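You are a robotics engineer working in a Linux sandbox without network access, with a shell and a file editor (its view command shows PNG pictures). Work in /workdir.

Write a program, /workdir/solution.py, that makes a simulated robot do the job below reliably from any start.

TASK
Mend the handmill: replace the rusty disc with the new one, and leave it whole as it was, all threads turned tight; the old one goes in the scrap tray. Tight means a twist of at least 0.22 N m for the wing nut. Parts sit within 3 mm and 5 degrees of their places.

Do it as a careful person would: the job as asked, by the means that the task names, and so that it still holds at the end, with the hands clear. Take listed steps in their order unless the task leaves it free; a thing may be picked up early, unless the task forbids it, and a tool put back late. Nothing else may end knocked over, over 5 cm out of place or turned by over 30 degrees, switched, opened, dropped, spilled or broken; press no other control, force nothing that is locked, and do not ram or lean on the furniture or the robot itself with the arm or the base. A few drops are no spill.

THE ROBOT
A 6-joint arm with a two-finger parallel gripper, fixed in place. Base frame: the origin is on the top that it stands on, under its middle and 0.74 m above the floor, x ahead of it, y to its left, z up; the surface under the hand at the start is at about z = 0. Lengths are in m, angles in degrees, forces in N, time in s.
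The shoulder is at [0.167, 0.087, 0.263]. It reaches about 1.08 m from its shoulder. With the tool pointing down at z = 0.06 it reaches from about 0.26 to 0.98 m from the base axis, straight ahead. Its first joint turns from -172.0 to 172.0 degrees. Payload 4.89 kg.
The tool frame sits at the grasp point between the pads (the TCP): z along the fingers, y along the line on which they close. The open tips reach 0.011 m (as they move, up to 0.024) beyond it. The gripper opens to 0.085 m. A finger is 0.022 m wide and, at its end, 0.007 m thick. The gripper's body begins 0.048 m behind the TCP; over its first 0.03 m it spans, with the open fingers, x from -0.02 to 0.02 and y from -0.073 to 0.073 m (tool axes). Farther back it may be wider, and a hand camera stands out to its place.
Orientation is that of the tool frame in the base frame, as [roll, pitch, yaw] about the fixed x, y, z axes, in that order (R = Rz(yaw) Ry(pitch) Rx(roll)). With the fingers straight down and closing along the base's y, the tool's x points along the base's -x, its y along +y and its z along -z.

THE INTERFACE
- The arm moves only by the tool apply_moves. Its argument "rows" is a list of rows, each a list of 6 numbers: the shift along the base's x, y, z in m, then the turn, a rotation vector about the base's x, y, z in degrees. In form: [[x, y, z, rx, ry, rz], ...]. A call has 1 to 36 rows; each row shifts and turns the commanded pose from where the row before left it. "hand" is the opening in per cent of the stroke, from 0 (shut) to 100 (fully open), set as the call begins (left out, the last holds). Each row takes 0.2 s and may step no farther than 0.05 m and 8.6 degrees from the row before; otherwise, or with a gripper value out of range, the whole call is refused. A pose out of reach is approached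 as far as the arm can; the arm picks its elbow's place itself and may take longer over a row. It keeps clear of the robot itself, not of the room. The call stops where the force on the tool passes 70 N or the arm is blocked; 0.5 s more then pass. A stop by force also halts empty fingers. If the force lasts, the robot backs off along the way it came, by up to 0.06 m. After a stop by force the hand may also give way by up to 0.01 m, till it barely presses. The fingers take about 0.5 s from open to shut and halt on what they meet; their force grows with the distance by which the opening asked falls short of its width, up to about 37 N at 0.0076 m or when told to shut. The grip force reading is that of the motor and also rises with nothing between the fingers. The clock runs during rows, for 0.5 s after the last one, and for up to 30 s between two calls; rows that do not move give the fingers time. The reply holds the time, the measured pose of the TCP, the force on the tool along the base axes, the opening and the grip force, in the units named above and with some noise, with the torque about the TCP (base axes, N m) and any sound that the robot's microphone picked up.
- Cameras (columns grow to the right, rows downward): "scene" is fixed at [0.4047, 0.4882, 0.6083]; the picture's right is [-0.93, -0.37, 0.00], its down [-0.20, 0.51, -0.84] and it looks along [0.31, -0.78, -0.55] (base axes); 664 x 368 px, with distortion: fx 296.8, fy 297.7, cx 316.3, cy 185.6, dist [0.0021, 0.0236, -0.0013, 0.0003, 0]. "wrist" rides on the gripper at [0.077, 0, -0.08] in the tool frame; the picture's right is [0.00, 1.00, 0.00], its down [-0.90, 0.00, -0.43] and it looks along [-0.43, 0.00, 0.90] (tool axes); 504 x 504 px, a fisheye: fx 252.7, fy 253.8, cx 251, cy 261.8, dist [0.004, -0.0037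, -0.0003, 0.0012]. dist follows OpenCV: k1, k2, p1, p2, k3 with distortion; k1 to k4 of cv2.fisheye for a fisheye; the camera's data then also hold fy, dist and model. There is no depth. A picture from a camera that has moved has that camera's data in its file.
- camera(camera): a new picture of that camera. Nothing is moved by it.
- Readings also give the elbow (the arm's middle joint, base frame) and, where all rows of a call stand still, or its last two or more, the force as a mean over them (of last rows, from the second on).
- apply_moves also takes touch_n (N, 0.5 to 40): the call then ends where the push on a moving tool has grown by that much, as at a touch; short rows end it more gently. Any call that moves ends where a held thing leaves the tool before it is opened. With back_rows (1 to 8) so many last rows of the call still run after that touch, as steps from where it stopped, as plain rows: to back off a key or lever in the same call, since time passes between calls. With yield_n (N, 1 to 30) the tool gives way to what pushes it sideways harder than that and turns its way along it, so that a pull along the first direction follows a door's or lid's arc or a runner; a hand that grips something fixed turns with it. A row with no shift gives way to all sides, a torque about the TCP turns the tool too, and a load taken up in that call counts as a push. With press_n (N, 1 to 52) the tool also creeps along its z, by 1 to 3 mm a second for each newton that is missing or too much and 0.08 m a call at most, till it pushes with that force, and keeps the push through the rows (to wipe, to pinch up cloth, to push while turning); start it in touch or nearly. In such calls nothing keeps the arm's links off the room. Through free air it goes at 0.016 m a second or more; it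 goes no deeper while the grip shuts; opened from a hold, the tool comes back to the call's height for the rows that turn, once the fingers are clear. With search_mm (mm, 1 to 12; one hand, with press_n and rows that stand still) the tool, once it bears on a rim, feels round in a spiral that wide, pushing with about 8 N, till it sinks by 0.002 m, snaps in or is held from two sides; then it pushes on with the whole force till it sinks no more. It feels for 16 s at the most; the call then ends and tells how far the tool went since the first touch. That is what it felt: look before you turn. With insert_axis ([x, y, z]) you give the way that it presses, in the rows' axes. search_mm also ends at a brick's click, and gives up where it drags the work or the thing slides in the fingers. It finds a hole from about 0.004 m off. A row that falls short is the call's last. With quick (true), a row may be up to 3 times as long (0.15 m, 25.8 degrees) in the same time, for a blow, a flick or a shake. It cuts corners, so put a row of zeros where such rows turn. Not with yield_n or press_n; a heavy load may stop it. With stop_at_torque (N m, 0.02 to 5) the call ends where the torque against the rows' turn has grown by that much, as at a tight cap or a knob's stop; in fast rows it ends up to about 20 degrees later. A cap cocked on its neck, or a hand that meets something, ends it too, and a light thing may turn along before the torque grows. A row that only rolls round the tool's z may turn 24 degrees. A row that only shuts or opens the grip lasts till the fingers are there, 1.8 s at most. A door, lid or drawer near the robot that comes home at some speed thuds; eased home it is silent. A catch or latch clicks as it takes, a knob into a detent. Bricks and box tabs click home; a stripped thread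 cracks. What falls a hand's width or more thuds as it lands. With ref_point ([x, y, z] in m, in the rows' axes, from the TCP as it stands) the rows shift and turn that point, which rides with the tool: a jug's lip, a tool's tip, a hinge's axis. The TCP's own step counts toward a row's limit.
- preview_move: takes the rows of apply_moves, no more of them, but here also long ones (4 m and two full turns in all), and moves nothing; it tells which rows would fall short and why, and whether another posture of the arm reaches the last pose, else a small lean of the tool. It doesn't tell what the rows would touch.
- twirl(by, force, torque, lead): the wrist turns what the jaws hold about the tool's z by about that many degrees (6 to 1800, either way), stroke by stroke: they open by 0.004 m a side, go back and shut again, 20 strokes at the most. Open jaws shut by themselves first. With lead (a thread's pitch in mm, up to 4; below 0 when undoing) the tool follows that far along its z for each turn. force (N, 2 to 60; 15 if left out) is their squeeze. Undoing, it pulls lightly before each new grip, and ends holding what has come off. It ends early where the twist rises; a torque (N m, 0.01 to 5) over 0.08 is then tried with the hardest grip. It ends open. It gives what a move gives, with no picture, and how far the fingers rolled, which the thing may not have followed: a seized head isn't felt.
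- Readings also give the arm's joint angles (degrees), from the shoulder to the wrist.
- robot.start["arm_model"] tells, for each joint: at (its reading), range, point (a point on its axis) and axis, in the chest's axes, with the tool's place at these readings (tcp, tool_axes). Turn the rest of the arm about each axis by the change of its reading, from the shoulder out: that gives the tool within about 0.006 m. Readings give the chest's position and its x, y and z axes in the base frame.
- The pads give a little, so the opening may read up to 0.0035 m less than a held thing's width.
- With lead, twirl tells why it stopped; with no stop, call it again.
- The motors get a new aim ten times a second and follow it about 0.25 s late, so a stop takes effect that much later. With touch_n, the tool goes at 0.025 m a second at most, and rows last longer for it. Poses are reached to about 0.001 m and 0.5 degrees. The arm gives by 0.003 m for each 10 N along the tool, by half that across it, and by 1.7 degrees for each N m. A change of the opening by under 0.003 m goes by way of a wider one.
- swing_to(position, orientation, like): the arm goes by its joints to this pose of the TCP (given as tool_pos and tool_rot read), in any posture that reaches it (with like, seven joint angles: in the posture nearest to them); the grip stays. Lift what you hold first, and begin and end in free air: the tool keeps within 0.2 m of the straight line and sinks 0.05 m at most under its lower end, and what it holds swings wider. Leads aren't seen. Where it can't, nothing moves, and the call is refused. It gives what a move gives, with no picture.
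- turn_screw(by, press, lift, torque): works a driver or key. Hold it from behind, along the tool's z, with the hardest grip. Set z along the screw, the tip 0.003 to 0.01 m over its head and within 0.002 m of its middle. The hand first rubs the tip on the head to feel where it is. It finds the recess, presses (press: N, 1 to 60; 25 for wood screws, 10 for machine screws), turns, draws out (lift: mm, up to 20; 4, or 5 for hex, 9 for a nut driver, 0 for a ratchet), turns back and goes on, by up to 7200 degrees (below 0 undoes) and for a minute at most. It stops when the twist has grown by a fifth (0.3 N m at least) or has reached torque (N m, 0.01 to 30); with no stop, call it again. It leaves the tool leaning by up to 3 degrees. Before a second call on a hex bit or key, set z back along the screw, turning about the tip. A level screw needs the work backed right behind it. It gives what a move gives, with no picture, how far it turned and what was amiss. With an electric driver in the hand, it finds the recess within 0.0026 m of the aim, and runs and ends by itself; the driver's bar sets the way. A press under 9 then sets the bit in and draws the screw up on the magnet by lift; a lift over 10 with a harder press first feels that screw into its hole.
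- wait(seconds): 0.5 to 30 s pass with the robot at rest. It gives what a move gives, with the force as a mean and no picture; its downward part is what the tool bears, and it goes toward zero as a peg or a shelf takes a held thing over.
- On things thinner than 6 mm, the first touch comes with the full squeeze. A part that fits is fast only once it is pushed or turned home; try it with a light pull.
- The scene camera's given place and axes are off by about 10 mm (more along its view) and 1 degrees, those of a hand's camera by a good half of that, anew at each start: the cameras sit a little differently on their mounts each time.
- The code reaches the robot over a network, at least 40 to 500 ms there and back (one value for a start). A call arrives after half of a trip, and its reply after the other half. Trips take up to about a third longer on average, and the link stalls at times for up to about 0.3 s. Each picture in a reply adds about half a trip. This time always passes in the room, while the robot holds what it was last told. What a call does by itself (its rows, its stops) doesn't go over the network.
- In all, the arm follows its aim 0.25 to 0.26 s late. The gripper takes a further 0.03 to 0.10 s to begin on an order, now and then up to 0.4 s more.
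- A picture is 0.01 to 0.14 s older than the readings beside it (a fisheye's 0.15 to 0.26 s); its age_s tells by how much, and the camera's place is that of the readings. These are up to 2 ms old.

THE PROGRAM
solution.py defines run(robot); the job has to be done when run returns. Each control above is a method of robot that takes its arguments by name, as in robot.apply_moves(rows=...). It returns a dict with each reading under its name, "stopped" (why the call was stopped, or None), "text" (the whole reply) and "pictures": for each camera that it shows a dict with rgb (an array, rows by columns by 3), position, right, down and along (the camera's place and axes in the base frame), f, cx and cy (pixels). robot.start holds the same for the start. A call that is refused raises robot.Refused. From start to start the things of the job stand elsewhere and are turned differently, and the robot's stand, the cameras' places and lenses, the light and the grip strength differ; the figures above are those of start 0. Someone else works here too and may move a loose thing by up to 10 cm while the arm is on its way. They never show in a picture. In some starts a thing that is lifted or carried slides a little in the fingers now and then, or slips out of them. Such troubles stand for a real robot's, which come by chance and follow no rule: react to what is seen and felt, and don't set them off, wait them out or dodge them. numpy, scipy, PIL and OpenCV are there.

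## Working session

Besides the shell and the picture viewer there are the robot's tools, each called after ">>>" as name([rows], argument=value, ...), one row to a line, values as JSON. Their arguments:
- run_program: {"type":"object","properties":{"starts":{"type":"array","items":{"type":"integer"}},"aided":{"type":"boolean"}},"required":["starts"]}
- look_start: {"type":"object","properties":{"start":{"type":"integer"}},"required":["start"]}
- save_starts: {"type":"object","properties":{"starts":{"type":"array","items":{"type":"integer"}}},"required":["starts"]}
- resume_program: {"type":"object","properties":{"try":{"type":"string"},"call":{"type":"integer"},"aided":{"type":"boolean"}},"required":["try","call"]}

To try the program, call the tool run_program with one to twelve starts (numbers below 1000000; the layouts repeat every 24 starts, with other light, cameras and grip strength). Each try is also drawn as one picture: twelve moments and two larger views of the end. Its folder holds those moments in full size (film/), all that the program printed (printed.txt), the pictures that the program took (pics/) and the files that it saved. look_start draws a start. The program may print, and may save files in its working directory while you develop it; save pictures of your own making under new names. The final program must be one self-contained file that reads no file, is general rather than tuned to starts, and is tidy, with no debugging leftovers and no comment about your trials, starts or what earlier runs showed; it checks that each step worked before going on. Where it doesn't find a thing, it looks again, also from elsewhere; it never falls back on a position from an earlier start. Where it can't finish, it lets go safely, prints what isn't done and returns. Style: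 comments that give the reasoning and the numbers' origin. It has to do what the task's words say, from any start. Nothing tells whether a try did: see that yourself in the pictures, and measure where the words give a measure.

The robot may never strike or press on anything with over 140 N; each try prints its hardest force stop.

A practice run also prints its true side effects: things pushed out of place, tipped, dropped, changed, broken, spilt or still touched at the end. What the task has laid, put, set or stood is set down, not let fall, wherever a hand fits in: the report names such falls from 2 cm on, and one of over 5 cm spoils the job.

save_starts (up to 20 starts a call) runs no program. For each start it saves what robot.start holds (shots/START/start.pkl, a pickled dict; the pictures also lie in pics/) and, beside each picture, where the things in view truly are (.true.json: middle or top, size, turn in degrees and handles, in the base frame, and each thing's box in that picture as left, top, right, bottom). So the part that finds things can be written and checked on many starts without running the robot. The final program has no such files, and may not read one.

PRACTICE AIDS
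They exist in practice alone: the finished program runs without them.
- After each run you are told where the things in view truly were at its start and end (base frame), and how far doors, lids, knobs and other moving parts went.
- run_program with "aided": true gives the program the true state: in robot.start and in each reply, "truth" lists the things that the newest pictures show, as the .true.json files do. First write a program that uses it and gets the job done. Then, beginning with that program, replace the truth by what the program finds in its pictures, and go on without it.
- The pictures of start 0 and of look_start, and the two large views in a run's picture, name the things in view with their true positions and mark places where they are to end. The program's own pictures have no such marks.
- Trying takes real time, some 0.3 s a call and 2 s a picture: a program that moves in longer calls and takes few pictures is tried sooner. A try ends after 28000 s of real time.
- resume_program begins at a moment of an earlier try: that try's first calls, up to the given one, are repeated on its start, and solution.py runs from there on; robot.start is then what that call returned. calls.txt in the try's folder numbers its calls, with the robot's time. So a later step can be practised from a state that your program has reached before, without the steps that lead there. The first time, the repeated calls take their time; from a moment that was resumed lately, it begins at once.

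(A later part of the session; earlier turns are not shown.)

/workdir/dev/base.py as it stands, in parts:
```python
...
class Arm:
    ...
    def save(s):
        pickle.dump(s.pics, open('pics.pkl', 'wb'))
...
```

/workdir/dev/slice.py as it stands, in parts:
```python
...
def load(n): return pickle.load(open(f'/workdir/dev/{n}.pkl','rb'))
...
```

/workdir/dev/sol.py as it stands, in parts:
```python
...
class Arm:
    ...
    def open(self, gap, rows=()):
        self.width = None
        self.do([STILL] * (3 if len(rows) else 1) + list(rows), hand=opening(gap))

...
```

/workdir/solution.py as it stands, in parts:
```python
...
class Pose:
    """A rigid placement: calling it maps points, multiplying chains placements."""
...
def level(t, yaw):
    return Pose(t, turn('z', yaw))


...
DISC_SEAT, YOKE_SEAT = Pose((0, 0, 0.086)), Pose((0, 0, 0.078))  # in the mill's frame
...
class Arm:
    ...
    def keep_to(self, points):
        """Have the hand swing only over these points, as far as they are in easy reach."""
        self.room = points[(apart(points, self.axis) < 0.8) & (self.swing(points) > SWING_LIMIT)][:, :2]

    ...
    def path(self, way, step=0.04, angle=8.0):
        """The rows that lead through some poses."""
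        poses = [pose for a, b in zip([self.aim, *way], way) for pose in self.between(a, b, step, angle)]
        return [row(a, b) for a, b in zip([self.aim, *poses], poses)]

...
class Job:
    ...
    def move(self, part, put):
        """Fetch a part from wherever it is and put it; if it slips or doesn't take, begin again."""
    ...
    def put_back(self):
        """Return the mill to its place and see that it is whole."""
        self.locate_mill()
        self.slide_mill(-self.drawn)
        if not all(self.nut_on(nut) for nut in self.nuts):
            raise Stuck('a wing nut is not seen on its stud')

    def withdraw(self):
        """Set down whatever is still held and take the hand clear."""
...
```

```bash
cd /workdir/runs/065_start12024; awk '$2>715' calls.txt | tr '\n' ';' | cut -c1-5000; echo; ls film; cd /workdir/dev; cat dbg.py; cat mk.sh; ls
```

```text
418 718.4 s apply_moves;419 722.3 s apply_moves;420 723.8 s apply_moves;421 727.3 s apply_moves;422 730.8 s apply_moves;423 732.3 s apply_moves;424 735.9 s apply_moves;425 736.8 s apply_moves;426 737.6 s apply_moves;427 738.5 s apply_moves;428 739.5 s apply_moves;429 743.0 s apply_moves;430 744.5 s apply_moves;431 745.8 s apply_moves;432 746.7 s apply_moves;433 747.6 s apply_moves;434 748.5 s apply_moves;435 749.9 s apply_moves;436 751.0 s apply_moves;437 752.3 s apply_moves;438 752.6 s preview_move;439 753.7 s apply_moves;440 753.9 s camera;441 754.3 s preview_move;442 755.8 s apply_moves;443 756.0 s camera;444 758.3 s preview_move;445 762.2 s apply_moves;446 762.4 s camera;447 762.8 s preview_move;448 764.3 s apply_moves;449 764.5 s camera;450 765.5 s preview_move;451 767.0 s apply_moves;452 767.2 s camera;453 767.5 s preview_move;454 769.1 s apply_moves;455 769.2 s camera;456 770.3 s preview_move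;457 770.6 s preview_move;458 772.7 s apply_moves;459 774.7 s apply_moves;460 775.6 s apply_moves;461 777.1 s apply_moves;462 778.4 s apply_moves;463 778.7 s preview_move;464 781.8 s apply_moves;465 782.0 s camera;466 782.4 s preview_move;467 783.9 s apply_moves;468 784.0 s camera;469 786.2 s preview_move;470 789.6 s apply_moves;471 789.9 s camera;472 790.2 s preview_move;473 791.7 s apply_moves;474 791.9 s camera;475 793.0 s preview_move;476 793.2 s preview_move;477 795.3 s apply_moves;478 797.3 s apply_moves;479 798.2 s apply_moves;480 799.5 s apply_moves;481 800.8 s apply_moves;482 801.1 s preview_move;483 804.2 s apply_moves;484 804.4 s camera;485 804.7 s preview_move;486 806.2 s apply_moves;487 806.4 s camera;488 809.0 s preview_move;489 812.2 s apply_moves;490 812.4 s camera;491 812.8 s preview_move;492 814.3 s apply_moves;493 814.5 s camera;494 815.6 s preview_move;495 815.8 s preview_move;496 817.9 s apply_moves;497 819.9 s apply_moves;498 820.8 s apply_moves;499 822.2 s apply_moves;500 823.5 s apply_moves;501 823.8 s preview_move;502 826.9 s apply_moves;503 827.1 s camera;504 827.4 s preview_move;505 828.9 s apply_moves;506 829.1 s camera;507 831.1 s preview_move;508 834.4 s apply_moves;509 834.6 s camera;510 834.9 s preview_move;511 836.5 s apply_moves;512 836.6 s camera;513 837.7 s preview_move;514 837.9 s preview_move;515 840.2 s apply_moves;516 842.3 s apply_moves;517 843.1 s apply_moves;518 844.5 s apply_moves;519 845.8 s apply_moves;520 846.3 s preview_move;521 849.2 s apply_moves;522 849.4 s camera;523 849.8 s preview_move;524 851.2 s apply_moves;525 851.4 s camera;526 853.3 s preview_move;527 856.5 s apply_moves;528 856.8 s camera;529 857.1 s preview_move;530 858.6 s apply_moves;531 858.8 s camera;532 859.9 s preview_move;533 860.1 s preview_move;534 862.2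 s apply_moves;535 866.1 s apply_moves;536 867.2 s apply_moves;537 869.2 s apply_moves;

00_0s.png
01_44s.png
02_67s.png
03_108s.png
04_155s.png
05_220s.png
06_273s.png
07_382s.png
08_533s.png
09_698s.png
10_775s.png
11_869s.png


# ================= development harness =================
import pickle as _pk, sys as _sys, traceback as _tb, time as _time
np.set_printoptions(suppress=True, precision=1, linewidth=200)
_LOG = open('log.txt', 'w'); _PICS = []; _S = {'truth': None, 't': 0, 'n': 0, 'job': None}
_DROP = {}; _SEED = 0; _MAXDROP = 4; _TILT = 0
def _log(*a): print(*a, file=_LOG, flush=True)
def _P(p): return 'None' if p is None else f'<{p.t[0]*1e3:.1f} {p.t[1]*1e3:.1f} {p.t[2]*1e3:.1f} y{p.yaw:.1f} t{p.tilt:.1f}>'
def _stack():
    return '.'.join(f.name for f in _tb.extract_stack()[:-2] if f.name in _NAMES and f.name not in ('mend', 'do', 'look_from', 'go', 'move', 'fetch', 'shift'))[-48:]
class _Proxy:
    def __init__(s, r): s.r = r; s.start = r.start; s.Refused = r.Refused
    def preview_move(s, **k):
        _S['n'] += 1; o = s.r.preview_move(**k)
        if 'would fall short' in o: _log(f"  #{_S['n']} preview {_stack()} n{len(k['rows'])} {o['text'][:110]}")
        return o
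    def swing_to(s, **k):
        _S['n'] += 1
        try: o = s.r.swing_to(**k)
        except s.Refused as e: print('swing refused', k, e); raise
        print('swing', o['time'], o['tool_pos'], o['tool_rot'], o['joint angles'], o['stopped'], o['force'], o['elbow']); return o
    def camera(s, **k):
        _S['n'] += 1; o = s.r.camera(**k); p = dict(o['pictures'][k['camera']]); j = _S['job']
        T = o.get('truth'); _S['truth'] = T['things'] if isinstance(T, dict) else T
        p.update(tool=(j.arm.tool.t, j.arm.tool.R), gap=j.arm.gap, truth=_S['truth'], tag=_stack(), fix=j.fix, time=_S['t'])
        p['rgb'] = cv2.imencode('.png', p['rgb'])[1]; _PICS.append(p); return o
    def apply_moves(s, **k):
        j = _S['job']; st = _stack()
        if _DROP and j and j.arm.width and 'hand' not in k and (st.endswith(('travel', 'take')) or st.endswith('unscrew') and j.in_work.seat is None) \
                and _S.setdefault('rng', np.random.default_rng(int(abs(s.start['tool_pos'][0]) * 1e4) + _SEED)).random() < _DROP.get(j.in_work.name, 0) and _S.get('drops', 0) < _MAXDROP:
            _S['drops'] = _S.get('drops', 0) + 1
            n = int(_S['rng'].integers(1, len(k['rows']) + 1)); w = j.arm.width
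            s.moves(**{**k, 'rows': k['rows'][:n]})
            if _TILT:
                a = _S['rng'].normal(size=2); a *= _S['rng'].uniform(0, _TILT) / np.linalg.norm(a) / 4
                s.moves(rows=[[0, 0, 0, *a, 0]] * 4)
            s.moves(rows=[STILL] * 2, hand=opening(w + 0.012))
            o = s.moves(rows=[STILL] * 4, hand=opening(w - 0.012))
            if _TILT: o = s.moves(rows=[[0, 0, 0, *-a, 0]] * 4)
            _log(f"DROPPED {j.in_work.name} in {st} row {n}/{len(k['rows'])} at {np.array(o['tool_pos']) * 1e3}")
            o = dict(o); o['stopped'] = 'the held thing left the tool'; return o
        return s.moves(**k)
    def moves(s, **k):
        _S['n'] += 1; o = s.r.apply_moves(**k); _S['t'] = o['time']; rows = np.array(k['rows'])
        extra = [l for l in o['text'].split('\n') if not l.startswith(('time', 'tool_', 'force', 'mean force', 'wrist_', 'finger_', 'gripper_', 'joint', 'elbow', 'chest'))]
        extra = ' '.join(extra).replace("the force on the tool changed by as much as was asked; the commanded pose now lies on the row's line, as far along as the tool got", 'TOUCH')
        opt = ' '.join(f'{a[:5]}={v:.3g}' for a, v in k.items() if a != 'rows' and np.isscalar(v))
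        f = o.get('mean force', o['force'])
        _log(f"  #{_S['n']} {o['time']:.0f}s {_stack()} n{len(rows)} dz{rows[:,2].sum()*1e3:.1f} rz{rows[:,5].sum():.0f} {opt} -> {np.array(o['tool_pos'])*1e3} j{o['joint angles'][-1]:.1f} F{np.array(f)} T{o['wrist_torque']} g{o['finger_gap']*1e3:.1f}/{o['gripper_force']:.0f} {extra[:260]}")
        return o
def _err(name, pose, period=360):
    c = [t for t in _S['truth'] or [] if name in t['name'] and 'centre' in t]
    if not c or pose is None: return ''
    h = {'wing nut': .012, 'yoke': .039}.get(name, .013); q = pose((0, 0, h)); t = min(c, key=lambda t: np.linalg.norm(q - t['centre']))
    return f"err {(q - t['centre'])*1e3} yaw {wrap(pose.yaw - t['yaw'], period):.1f} truetilt {t['tilt']}"
def _after(name, job, a, r):
    if name == 'lose':
        o = job.robot.r.camera(camera='scene'); _S['n'] += 1; T = o.get('truth') or []
        return a[0].name + ' ' + str([(t['centre'], t['yaw'], t['tilt']) for t in (T['things'] if isinstance(T, dict) else T) if a[0].name in t['name'] and 'centre' in t])
    if name == 'locate_mill':
        c = [t for t in _S['truth'] or [] if 'body' in t['name']]
        return _P(job.mill) + (f" err {(job.mill((0,.0095,.07)) - c[0]['centre'])*1e3} {wrap(job.mill.yaw - c[0]['yaw']):.1f}" if c else '')
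    if name == 'locate': return f'{a[0].name} {_P(a[0].pose)} {_err(a[0].name, a[0].pose, a[0].period)}'
    if name == 'nut_on': return f'{_P(r)} {_err("wing nut", r, 180)}'
    if name == 'sits_well': return f'{a[0].name} {r} ' + f"held {_P(job.held)} share {_S.get('share', 0):.2f} "  + 'held:' + _err(a[0].name, job.arm.tool * job.held, a[0].period)
    if name == 'survey': return f'fix {job.fix*1e3} tray {_P(job.tray)} new {_P(job.new.pose)}'
    if name == 'free_place': return f'{r*1e3}'
    if name == 'make_out': return f'{_P(r[1])} {r[0]:.2f}'
    return f'{getattr(a[0], "name", a[0] if np.isscalar(a[0]) else "") if a else ""} {_P(r) if isinstance(r, Pose) else r if np.isscalar(r) or isinstance(r, tuple) else ""}'
_NAMES = {n for c in (Job, Arm) for n in vars(c) if not n.startswith('_')}
def _wrap(name):
    f = getattr(Job, name)
    def g(job, *a, **k):
        try: r = f(job, *a, **k)
        except (Slipped, Stuck) as e: _log(f"{_S['t']:.0f}s {name} RAISED {type(e).__name__} {e}"); raise
        _log(f"{_S['t']:.0f}s {name}: {_after(name, job, a, r)}"); return r
    setattr(Job, name, g)
for _n in [n for n in vars(Job) if n in _NAMES and n not in ('picture', 'lookout', 'look_from', 'look_round', 'look_at', 'awkward', 'crowding', 'identify', 'room_at', 'assembly', 'surroundings', 'plausible', 'best', 'clear', 'go', 'lying_about', 'fetch', 'straddle', 'fork', 'mend', 'let_go')]: _wrap(_n)
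_init = Job.__init__
def _init2(job, robot): _init(job, robot); _S['job'] = job
Job.__init__ = _init2
_fit = fit
def fit(views, parts, *a, **k):
    r = _fit(views, parts, *a, **k)
    _S['shares'] = (_S.get('shares', []) + [r[0]])[-3:]; _S['share'] = max(_S['shares'])
    if len(parts) > 1 or parts[0][0] is BODY: _log(f'    fit {_P(r[1])} {r[0]:.2f}')
    return r
_run = run
def run(robot):
    try: _run(_Proxy(robot))
    except Exception: print(_tb.format_exc()[-400:])
    finally:
        j = _S['job']; print('t', _S['t'], 'calls', _S['n'])
        _pk.dump(_PICS, open('pics.pkl', 'wb')); _pk.dump({k: v for k, v in vars(j).items() if isinstance(v, np.ndarray)}, open('maps.pkl', 'wb'))
cd /workdir/dev; cat p1.py p2.py p3.py p4.py > sol.py
if [ "$1" = final ]; then cp sol.py ../solution.py; else cat sol.py dbg.py > ../solution.py; fi
python3 -m pyflakes sol.py 2>/dev/null; python3 -c "import ast;ast.parse(open('/workdir/solution.py').read())"
L.py
bak
bak2
base.py
cal.py
cam.py
dbg.py
dbg_plain.py
drops.sh
final_037.py
final_038.py
final_042.py
final_048.py
final_050.py
final_052.py
fixes.pkl
flip_tail.py
lint.py
mk.sh
mont.py
o.png
ov.py
p003.pkl
p005.pkl
p008.pkl
p009.pkl
p010.pkl
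p1.py
p1_042.py
p1_old.py
p2.py
p3.py
p3_old.py
p4.py
p4_old.py
post.py
raw.py
reg1.py
reg2.py
reg3.py
reg4.py
reg5.py
reg6.py
reg7.py
res.py
res.sh
s1.pkl
s2.pkl
s3.pkl
s4.pkl
s5.pkl
s6.pkl
s7.pkl
s8.pkl
slice.py
sol.py
sub.py
sum.py
t1.py
t2.py
t3.py
t4.py
t5.py
t6.py
t7.py
t8.py
t9.py
tune.py
vis.py
```

```bash
cd /workdir/runs/065_start12024; python3 - <<'E'
import json,glob,numpy as np
from PIL import Image, ImageDraw
fs=sorted(glob.glob('pics/*_wrist.png'))[-24:]
W=Image.new('RGB',(6*320,4*320))
for i,f in enumerate(fs):
    j=json.load(open(f[:-3]+'json'))
    im=Image.open(f).resize((320,320)); ImageDraw.Draw(im).text((4,4),f[5:8]+' '+str(np.round(j['position'],3)),fill='yellow')
    W.paste(im,(i%6*320,i//6*320))
W.save('/workdir/dev/m12024.png')
E
```

```text
(no output)
```

View /workdir/dev/m12024.png

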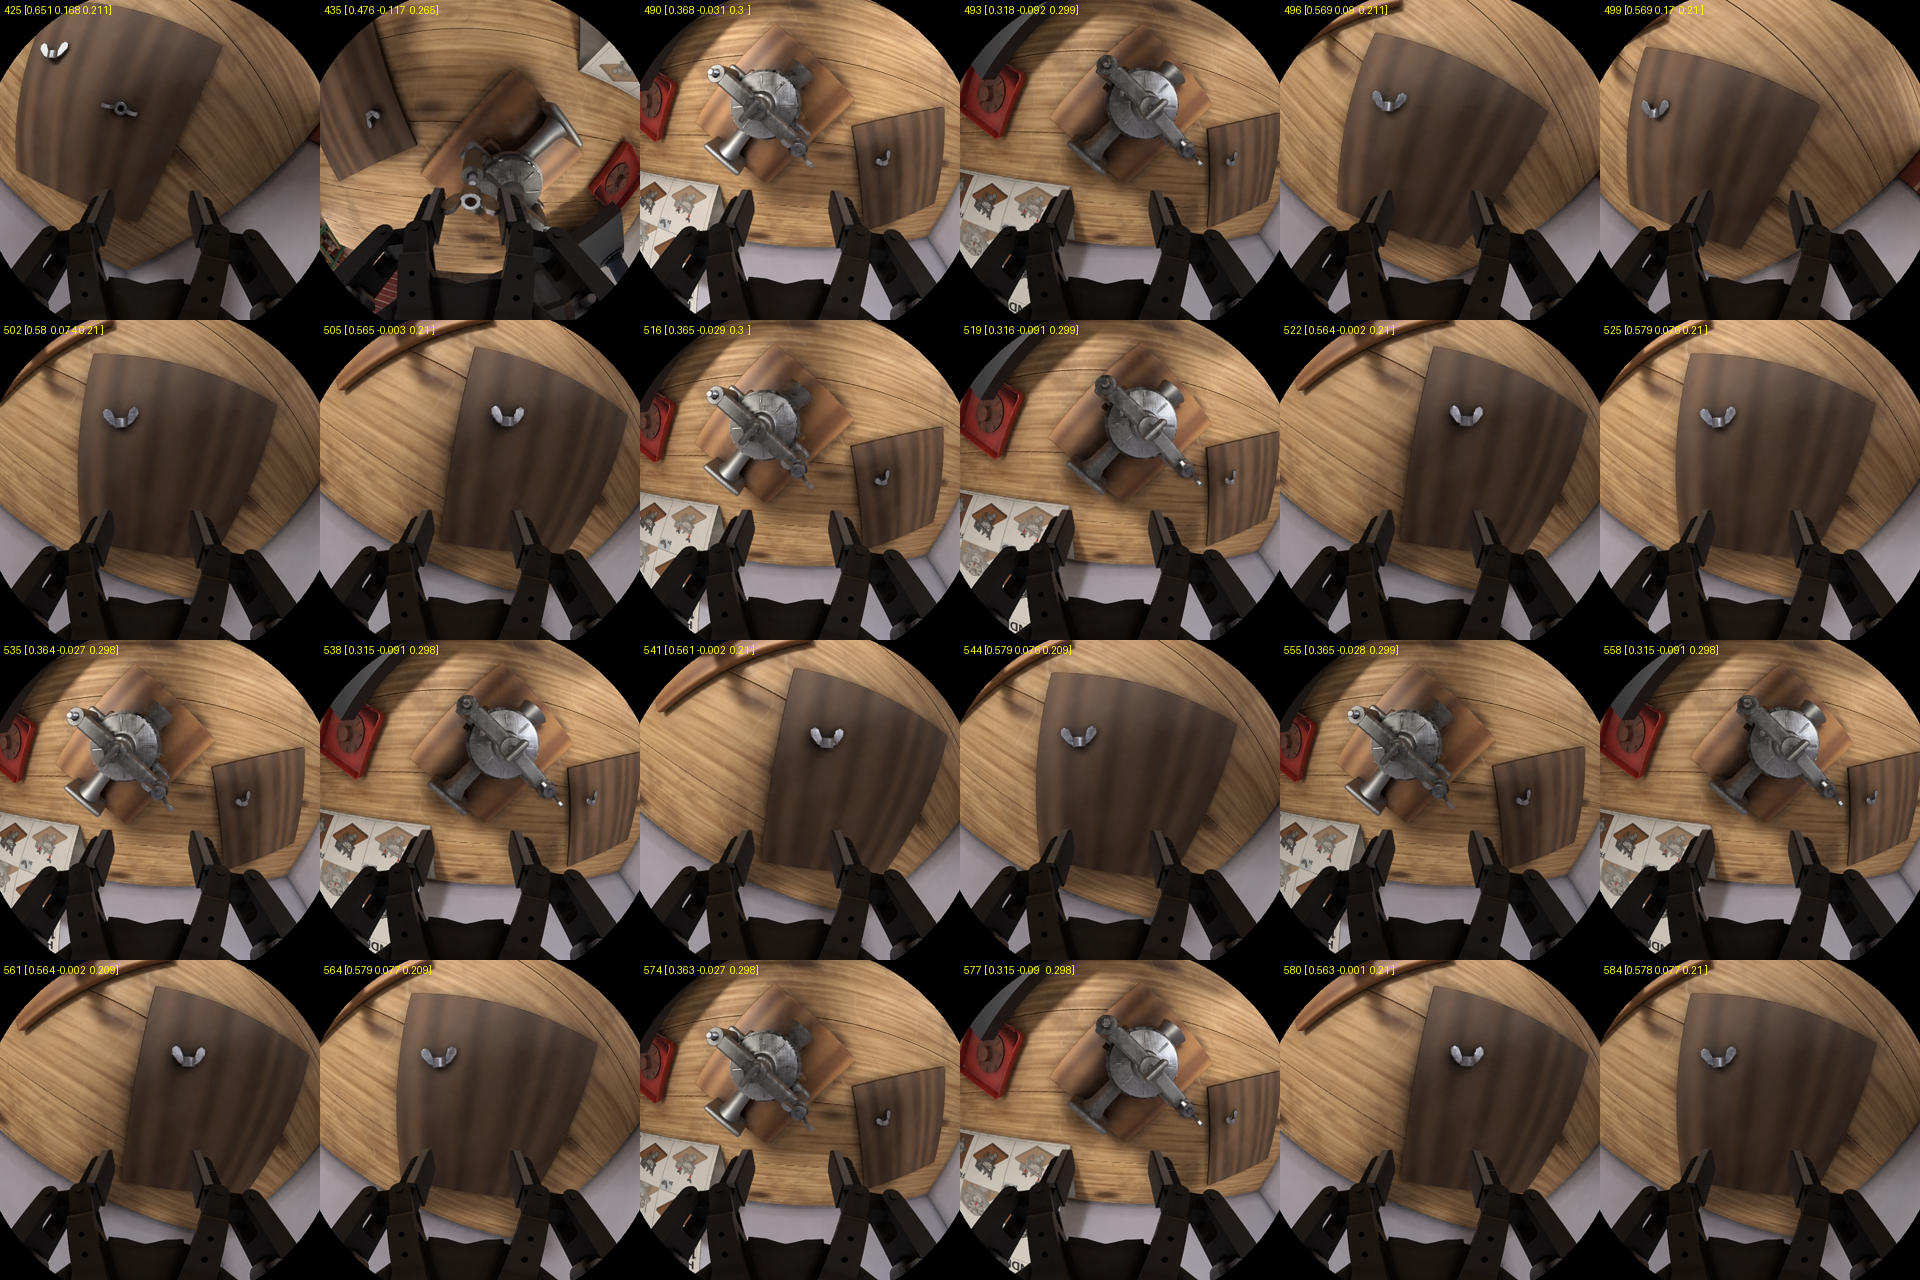

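View /workdir/runs/065_start12024/film/10_775s.png

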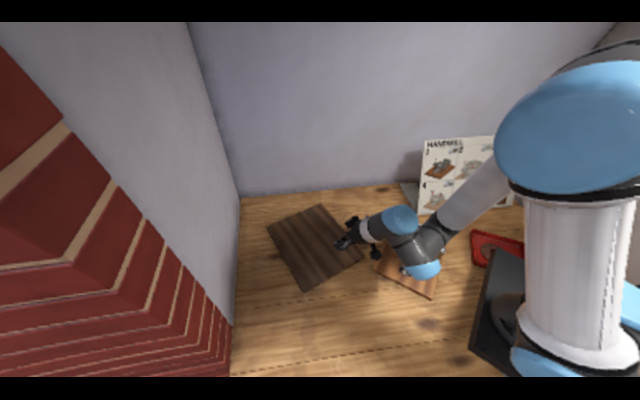

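```bash
cd /workdir/dev; cat res.py res.sh drops.sh; cat sum.py; ls ../runs | tail -5; ls ../runs/061* | head -20
```

```text
_CASES = {
 130: dict(mill=(.3674,-.2826,-158.5), tray=(.117,-.284,15), new=(.67,-.317,.01), nuts=[(.618,-.204,.01),(.515,-.297,0)], work='yoke'),
 131: dict(mill=(.4126,.201,26.3), tray=(.674,.231,17), new=(.072,.412,.01), nuts=[(.604,.048,0),(.70,.066,0)], work='nut1'),
 135: dict(mill=(.3425,-.073,-134.6), tray=(.21,-.269,25), new=None, nuts=[(.619,.151,.01),(.585,.242,.01)], yoke=(.364,-.067,0), work='yoke'),
 122: dict(mill=(.1718,.4866,44.7), tray=(.332,.689,18), new=None, nuts=[None,(.221,.5268,0)], work='nut1'),
}
_CASE = 130; _LOOPS = 3
def _resumed(robot):
    c = _CASES[_CASE]; robot.start = {**robot.start, 'arm_model': {'point': [[0.06, 0, 0]]}}
    j = Job(robot); vars(j).update(_pk.load(open(f'/workdir/runs/026_start{_CASE}/maps.pkl', 'rb')))
    j.arm.keep_to(j.map[j.clearance > 0.13])
    j.mill = level((*c['mill'][:2], 0), c['mill'][2]); j.tray = level((*c['tray'][:2], 0), c['tray'][2])
    if c['new']: j.new.pose = Pose(c['new'])
    else: j.new.seat = DISC_SEAT; j.old.seat = None; j.old.pose = j.tray
    for p, t in (*zip(j.nuts, c['nuts']), (j.yoke, c.get('yoke'))):
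        if t: p.seat = None; p.pose = Pose(t)
    part = j.yoke if c['work'] == 'yoke' else j.nuts[1]; rng = np.random.default_rng(_SEED + _CASE)
    for k in range(_LOOPS + 1):
        try: j.move(part, j.park)
        except Stuck as e: print('stuck', e); break
        o = robot.r.camera(camera='scene'); _S['n'] += 1; T = o['truth']
        print(_S['t'], [(t['centre'], t['yaw'], t['tilt']) for t in (T['things'] if isinstance(T, dict) else T) if part.name in t['name'] and 'centre' in t])
        if k == _LOOPS or not j.fetch(part): break
        place = j.free_place(part) + np.r_[rng.uniform(-0.03, 0.03, 2), 0.015]
        g = j.best([level(place, rng.uniform(0, 360)) * part.grip(0, 0) * Pose(R=turn('y', 55)) for _ in range(4)])
        try:
            if part is j.yoke:
                f = (j.arm.aim * j.held); j.arm.shift(-0.066 * UP); f = (j.arm.aim * j.held); s = rng.choice([-1, 1])
                j.arm.do(j.arm.path([f * Pose(R=turn('x', a * s)) * j.held.inv() for a in (10, 20, 30)]))
            else: j.go(g)
        except Slipped: pass
        j.arm.open(part.width + 0.02); j.arm.shift(0.05 * UP); j.lose(part); part.leads = ()
        _log('TOPPLED ON PURPOSE')
    j.withdraw()
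_run = _resumed
sh /workdir/dev/mk.sh; cd /workdir; sed "s/^_CASE = 130; _LOOPS = 3/_CASE = $1; _LOOPS = $2; _SEED = ${3:-0}/" dev/res.py >> solution.py
sh /workdir/dev/mk.sh; cd /workdir
sed -i "s/^_DROP = {}; _SEED = 0; _MAXDROP = 4; _TILT = 0/_DROP = {'wing nut':0.22,'yoke':0.25,'rusty disc':0.2,'new disc':0.3}; _SEED = ${1:-0}; _MAXDROP = 5; _TILT = ${2:-0}/" solution.py; grep -n "^_DROP" solution.py
import sys,re,glob
for d in sorted(glob.glob(f'/workdir/runs/{sys.argv[1]}_*')):
    L=open(d+'/log.txt').read().split('\n'); tw=[]
    for i,l in enumerate(L):
        if 'run_down:' in l and 'True' in l:
            m=re.search(r'T\[.*?, .*?, (.*?)\]',L[i-1]); tw.append(float(m[1]))
    F=max(max(abs(float(x)) for x in m[1].split()) for l in L if (m:=re.search(r' F\[(.*?)\]',l)))
    bad=[' '.join(l.split()[1:3]) for l in L if re.match(r'\d+s (close_on|sits_well|fit_part|screw_on|unscrew|scrap|set_down|start_thread):.* False',l)]
    lost=[l.split('lose: ')[1][:9] for l in L if 's lose:' in l]
    print(d[-4:],tw,'Fmax',F,'leant' if any('leant' in l for l in L) else '',[w for w in ('thud','crack') if any(w in l for l in L)],'lost',lost,bad)
065_start12024
065_start12088
065_start7346
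065_start8186
065_start8570
../runs/061_start5033:
calls.txt
film
film.png
log.txt
pics
printed.txt
solution.py

../runs/061_start5034:
calls.txt
film
film.png
log.txt
pics
printed.txt
solution.py

../runs/061_start5035:
calls.txt
```

```bash
cd /workdir/dev; sh mk.sh; wc -l ../solution.py
```

```text
1569 ../solution.py
```

>>> run_program(starts=[12024], aided=true)

```text
start 12024: the program ran to its end; ended at 871 s after 488 calls; force stops 0; side effects: none; picture: runs/066_start12024/film.png
truly, at the start (base frame, m): handmill body middle [0.326, -0.073, 0.07], turned -172.0 degrees; new disc middle [0.732, 0.078, 0.023], turned 100.0 degrees; mill yoke middle [0.325, -0.064, 0.117], turned -172.0 degrees; wing nut middle [0.388, -0.054, 0.14], turned -172.0 degrees; wing nut middle [0.261, -0.073, 0.14], turned -172.0 degrees; rusty disc middle [0.325, -0.064, 0.099], turned -172.0 degrees; scrap tray top [0.109, -0.283, 0.004], turned -164.0 degrees; mill leaflet middle [0.314, -0.506, 0.133], turned -136.0 degrees
truly, at the end (base frame, m): handmill body middle [0.326, -0.071, 0.07], turned -171.0 degrees; new disc middle [0.324, -0.061, 0.099], turned 99.0 degrees; mill yoke middle [0.325, -0.061, 0.117], turned -171.0 degrees; wing nut middle [0.387, -0.051, 0.14], turned -170.0 degrees; wing nut middle [0.261, -0.071, 0.14], turned -8.0 degrees; rusty disc middle [0.115, -0.281, 0.017], turned 41.0 degrees; scrap tray top [0.109, -0.283, 0.004], turned -164.0 degrees; mill leaflet middle [0.314, -0.506, 0.133], turned -136.0 degrees; scrap tray middle [0.109, -0.283, 0.014], turned -164.0 degrees
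The rusty disc has slipped and is fetched again.
A wing nut is turned tight with 0.68 N m.
A wing nut is turned tight with 0.52 N m.
The mill is mended.
t 870.5 calls 488
```

```bash
cd /workdir/dev; python3 - <<'E'
import pickle
s=pickle.load(open('/workdir/shots/0/start.pkl','rb')) if __import__('os').path.exists('/workdir/shots/0/start.pkl') else None
print(s['arm_model'] if s else None)
E
grep -n "survey:\|free_place\|locate_tray" ../runs/066_start12024/log.txt | head
cat > res2.py <<'E'

def _resumed(robot):
    robot.start = {**robot.start, 'arm_model': {'point': [[0.06, 0, 0]]}}
    j = Job(robot); vars(j).update(_pk.load(open('/workdir/runs/066_start12024/maps.pkl', 'rb')))
    j.arm.keep_to(j.map[j.clearance > 0.13])
    j.mill = level((.3535, -.071, 0), -174); j.tray = level((.109, -.283, 0), 16)
    j.new.seat = DISC_SEAT; j.old.seat = None; j.old.pose = j.tray
    n = j.nuts[1]; n.seat = None; n.pose = Pose((.576, .035, .01))
    try:
        j.move(n, j.screw_on); j.put_back()
    except Stuck as e: print('stuck', e)
    j.withdraw()
_run = _resumed
E
sh mk.sh; cat res2.py >> ../solution.py
```

```text
{'at': [-50.84, -7.32, 0.0, 103.37, 96.05, 90.0, -50.84], 'range': [[-170.0, 170.0], [-95.0, 112.0], [0.0, 0.0], [2.0, 164.0], [-66.0, 273.0], [-170.0, 170.0], [-175.0, 175.0]], 'point': [[0.06, 0.0, 0.0], [0.167, 0.0871, 0.0], [0.167, 0.0871, 0.0], [0.0312, 0.0464, 0.4216], [0.2774, -0.2559, 0.3803], [0.3759, -0.1756, 0.3803], [0.439, -0.2532, 0.2803]], 'axis': [[0.0, 0.0, 1.0], [0.7754, 0.6315, 0.0], [0.0, 0.0, 0.0], [0.7754, 0.6315, 0.0], [-0.7754, -0.6315, 0.0], [-0.6315, 0.7754, 0.0], [0.0, 0.0, -1.0]], 'slides': [False, False, False, False, False, False, False], 'tcp': [0.439, -0.2532, 0.1382], 'tool_axes': [[-1.0, 0.0, 0.0], [0.0, 1.0, 0.0], [0.0, 0.0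, -1.0]]}
13:37s survey: fix [ 5.2  2.   3.4  0.2 13.5 -7.7] tray <121.0 -281.0 0.0 y10.0 t0.0> new <738.0 82.0 5.0 y0.0 t0.0>
84:191s free_place: [421. 164.   0.]
85:191s free_place: [561.  59.  10.]
143:329s free_place: [ 561. -201.    0.]
144:329s free_place: [596. 149.  10.]
163:361s free_place: [ 546. -221.    0.]
193:  #220 405s scrap.locate_tray.look_at.travel n21 dz98.4 rz-99  -> [ 366.2 -196.8  249.7] j-0.1 F[ 0.2  0.  -3.6] T[-0.01, 0.0, 0.01] g31.6/37 
194:405s locate_tray:  
200:  #229 420s scrap.locate_tray.look_at.travel n13 dz165.0 rz51  -> [ 366.1 -196.   250. ] j-0.2 F[-0.6  0.6 -0.8] T[-0.02, -0.02, -0.01] g48.1/0 
201:420s locate_tray:  
```

>>> resume_program(try="065_start12024", call=448, aided=true)

```text
start 12024: the program ran to its end; ended at 832 s after 56 calls; force stops 0; side effects: none; picture: runs/067_start12024/film.png
truly, at the start (base frame, m): handmill body middle [0.326, -0.073, 0.07], turned -172.0 degrees; new disc middle [0.732, 0.078, 0.023], turned 100.0 degrees; mill yoke middle [0.325, -0.064, 0.117], turned -172.0 degrees; wing nut middle [0.388, -0.054, 0.14], turned -172.0 degrees; wing nut middle [0.261, -0.073, 0.14], turned -172.0 degrees; rusty disc middle [0.325, -0.064, 0.099], turned -172.0 degrees; scrap tray top [0.109, -0.283, 0.004], turned -164.0 degrees; mill leaflet middle [0.314, -0.506, 0.133], turned -136.0 degrees
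truly, at the end (base frame, m): handmill body middle [0.354, -0.081, 0.07], turned -174.0 degrees; new disc middle [0.353, -0.071, 0.099], turned 5.0 degrees; mill yoke middle [0.354, -0.071, 0.117], turned -174.0 degrees; wing nut middle [0.576, 0.035, 0.018], turned -100.0 degrees; wing nut middle [0.417, -0.065, 0.14], turned 8.0 degrees; rusty disc middle [0.115, -0.28, 0.017], turned 30.0 degrees; mill parts board middle [0.669, 0.076, 0.005], turned -113.0 degrees
stuck the arm cannot get to where it has to go
t 832.2 calls 56
```

```bash
cd /workdir; ls runs | tail -3; cut -c1-330 runs/067_start12024/log.txt
```

```text
065_start8570
066_start12024
067_start12024
  #2 768s locate_mill.look_at.travel n15 dz89.0 rz-39  -> [425.4 -80.  219. ] j6.1 F[-0.4  0.3 -0.1] T[0.0, 0.03, 0.03] g58.5/0 
  #5 770s locate_mill.look_at.travel n4 dz0.3 rz-0  -> [ 377.1 -146.8  220.1] j-7.5 F[1.  1.  0.2] T[-0.01, 0.0, 0.03] g58.5/0 
    fit <354.3 -71.8 0.0 y-174.0 t0.0> 0.49
    fit <354.3 -71.8 0.0 y-174.0 t0.0> 0.49
770s locate_mill: <354.3 -71.8 0.0 y-174.0 t0.0> err [ 1.3 -0.2 -0. ] -0.0
  #8 776s locate.look_at.travel n13 dz-88.7 rz29  -> [627.4 -15.8 132.8] j-4.2 F[-1.1  0.7 -0.4] T[-0.01, -0.01, -0.01] g58.5/0 
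  #11 778s locate.look_at.travel n4 dz-0.4 rz0  -> [643.1  62.  131.1] j3.9 F[-0.2  0.3  0.4] T[0.02, -0.01, 0.0] g58.5/0 
778s make_out: <575.9 48.3 0.8 y128.5 t0.0> 0.18
778s make_out: <589.0 32.2 15.4 y80.5 t86.6> 0.88
778s locate: wing nut <589.0 32.2 15.4 y80.5 t86.6> err [ 1.2 -0.6 -1.9] yaw 0.5 truetilt 90
  #15 781s take.close_on.travel n7 dz-65.7 rz2 hand=70.6 -> [568.1  35.8  65.8] j-2.1 F[ 0.2 -0.3 -0.1] T[0.0, 0.02, 0.0] g60.6/0 
  #16 784s take.close_on.feel_down n7 dz-30.0 rz0 touch=5 -> [567.3  37.   75.4] j-1.9 F[-0.6  0.2 -0.7] T[0.0, -0.02, -0.02] g60.6/0 the forearm leant on something, up to 68 N hardest press of base, trunk or arm so far: 66 N stops so far: 1 stopped in row 3: the arm was blocked (forearm on something outside); the commanded pose
  #17 784s take.close_on n1 dz2.0 rz0  -> [567.4  36.9  77.4] j-1.9 F[-0.1 -0.5  0.5] T[-0.02, 0.0, 0.02] g60.6/0 hardest press of base, trunk or arm so far: 66 N stops so far: 1
  #18 786s take.close_on.let_go.open n1 dz0.0 rz0 hand=68.2 -> [567.4  36.9  77.2] j-1.9 F[ 0.5 -0.2  0.2] T[0.01, 0.0, -0.01] g58.3/0 hardest press of base, trunk or arm so far: 66 N stops so far: 1
  #19 787s take.close_on.let_go n3 dz45.0 rz0  -> [567.4  37.9 123. ] j-1.7 F[ 0.4 -0.7 -0.4] T[-0.03, -0.01, -0.01] g58.3/0 hardest press of base, trunk or arm so far: 66 N stops so far: 1
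787s close_on: wing nut False
787s take: wing nut False
  #21 790s locate_mill.look_at.travel n12 dz97.6 rz-30  -> [425.6 -77.6 219.7] j6.8 F[0.8 0.  1.4] T[0.01, 0.02, 0.01] g58.3/0 hardest press of base, trunk or arm so far: 66 N stops so far: 1
  #24 792s locate_mill.look_at.travel n4 dz0.1 rz-0  -> [ 375.7 -145.7  219.3] j-7.4 F[-0.2 -0.1  0.3] T[-0.01, 0.03, 0.02] g58.3/0 hardest press of base, trunk or arm so far: 66 N stops so far: 1
    fit <354.2 -72.1 0.0 y-174.1 t0.0> 0.50
792s locate_mill: <354.2 -72.1 0.0 y-174.1 t0.0> err [ 1.2 -0.5 -0. ] -0.1
  #27 797s locate.look_at.travel n13 dz-88.5 rz29  -> [639.1 -17.1 131.7] j-3.9 F[0.4 0.3 0.1] T[0.02, 0.01, 0.0] g58.3/0 hardest press of base, trunk or arm so far: 66 N stops so far: 1
  #30 799s locate.look_at.travel n4 dz-0.1 rz0  -> [654.9  60.1 131.4] j4.0 F[ 0.1 -0.8  0. ] T[-0.02, 0.0, 0.01] g58.3/0 hardest press of base, trunk or arm so far: 66 N stops so far: 1
799s make_out: <575.4 49.0 2.5 y133.6 t0.0> 0.18
799s make_out: <588.8 32.8 15.5 y80.5 t87.6> 0.84
799s locate: wing nut <588.8 32.8 15.5 y80.5 t87.6> err [ 1.  -0.1 -2. ] yaw 0.5 truetilt 90
  #34 803s take.close_on.travel n7 dz-66.0 rz2 hand=70.6 -> [568.2  36.1  67.2] j-1.9 F[ 0.3 -0.2 -0.2] T[0.0, -0.01, 0.03] g60.4/0 hardest press of base, trunk or arm so far: 66 N stops so far: 1
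  #35 805s take.close_on.feel_down n7 dz-30.0 rz0 touch=5 -> [566.9  37.3  77.4] j-1.7 F[-0.1 -0.8  0.7] T[0.0, -0.04, 0.02] g60.4/0 the forearm leant on something, up to 72 N hardest press of base, trunk or arm so far: 70 N stops so far: 2 stopped in row 3: the arm was blocked (forearm on something outside); the commanded pose 
  #36 806s take.close_on n1 dz2.0 rz0  -> [567.1  37.1  79.7] j-1.8 F[-0.2  0.9 -0.5] T[-0.01, 0.01, 0.01] g60.4/0 hardest press of base, trunk or arm so far: 70 N stops so far: 2
  #37 807s take.close_on.let_go.open n1 dz0.0 rz0 hand=68.2 -> [567.   37.1  79.6] j-1.7 F[-0.  -0.1  0.1] T[-0.01, -0.02, 0.01] g58.3/0 hardest press of base, trunk or arm so far: 70 N stops so far: 2
  #38 808s take.close_on.let_go n3 dz45.0 rz0  -> [567.1  37.1 124.8] j-1.8 F[0.5 0.2 0. ] T[0.02, 0.02, -0.03] g58.3/0 hardest press of base, trunk or arm so far: 70 N stops so far: 2
808s close_on: wing nut False
808s take: wing nut False
  #40 812s locate_mill.look_at.travel n12 dz95.6 rz-30  -> [423.5 -79.6 220.3] j6.4 F[-0.4 -0.3 -0.8] T[-0.03, 0.0, -0.02] g58.3/0 hardest press of base, trunk or arm so far: 70 N stops so far: 2
  #43 814s locate_mill.look_at.travel n4 dz-0.1 rz-0  -> [ 375.1 -144.8  218.8] j-7.3 F[-0.6  0.5  0.4] T[0.0, -0.03, 0.01] g58.3/0 hardest press of base, trunk or arm so far: 70 N stops so far: 2
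    fit <354.3 -71.8 0.0 y-174.1 t0.0> 0.47
    fit <354.3 -71.8 0.0 y-174.1 t0.0> 0.47
814s locate_mill: <354.3 -71.8 0.0 y-174.1 t0.0> err [ 1.3 -0.2 -0. ] -0.1
  #46 819s locate.look_at.travel n13 dz-88.3 rz29  -> [639.6 -17.3 132.2] j-3.8 F[-0.4 -0.7 -0.6] T[0.02, 0.0, -0.02] g58.3/0 hardest press of base, trunk or arm so far: 70 N stops so far: 2
  #49 822s locate.look_at.travel n4 dz-0.2 rz0  -> [655.1  61.3 131.2] j4.3 F[ 0.3 -0.9 -0.4] T[0.02, -0.01, 0.02] g58.3/0 hardest press of base, trunk or arm so far: 70 N stops so far: 2
822s make_out: <575.3 48.5 2.5 y133.8 t0.0> 0.18
822s make_out: <588.7 32.5 15.6 y80.3 t87.9> 0.82
822s locate: wing nut <588.7 32.5 15.6 y80.3 t87.9> err [ 0.9 -0.3 -1.9] yaw 0.3 truetilt 90
  #53 825s take.close_on.travel n7 dz-65.9 rz1 hand=70.6 -> [568.2  36.4  65.5] j-1.6 F[-0.4  0.8  0.5] T[0.02, 0.02, 0.02] g60.5/0 the forearm leant on something, up to 7 N hardest press of base, trunk or arm so far: 70 N stops so far: 2
  #54 829s take.close_on.travel n5 dz80.0 rz0 touch=15 -> [567.7  36.8 145.3] j-1.6 F[ 1.3 -0.2  0.8] T[-0.01, -0.01, -0.01] g60.5/0 hardest press of base, trunk or arm so far: 70 N stops so far: 2
829s close_on RAISED Stuck the arm cannot get to where it has to go
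829s take RAISED Stuck the arm cannot get to where it has to go
829s move RAISED Stuck the arm cannot get to where it has to go
  #55 830s withdraw.open n1 dz0.0 rz0 hand=90 -> [567.7  36.8 145.2] j-1.6 F[0.2 0.1 0.2] T[0.0, 0.0, 0.02] g76.4/0 hardest press of base, trunk or arm so far: 70 N stops so far: 2
  #56 832s withdraw n6 dz154.6 rz0  -> [568.2  37.1 300.9] j-1.3 F[ 1.2  0.8 -1. ] T[0.02, 0.02, 0.0] g76.4/0 hardest press of base, trunk or arm so far: 70 N stops so far: 2
832s withdraw:  
```

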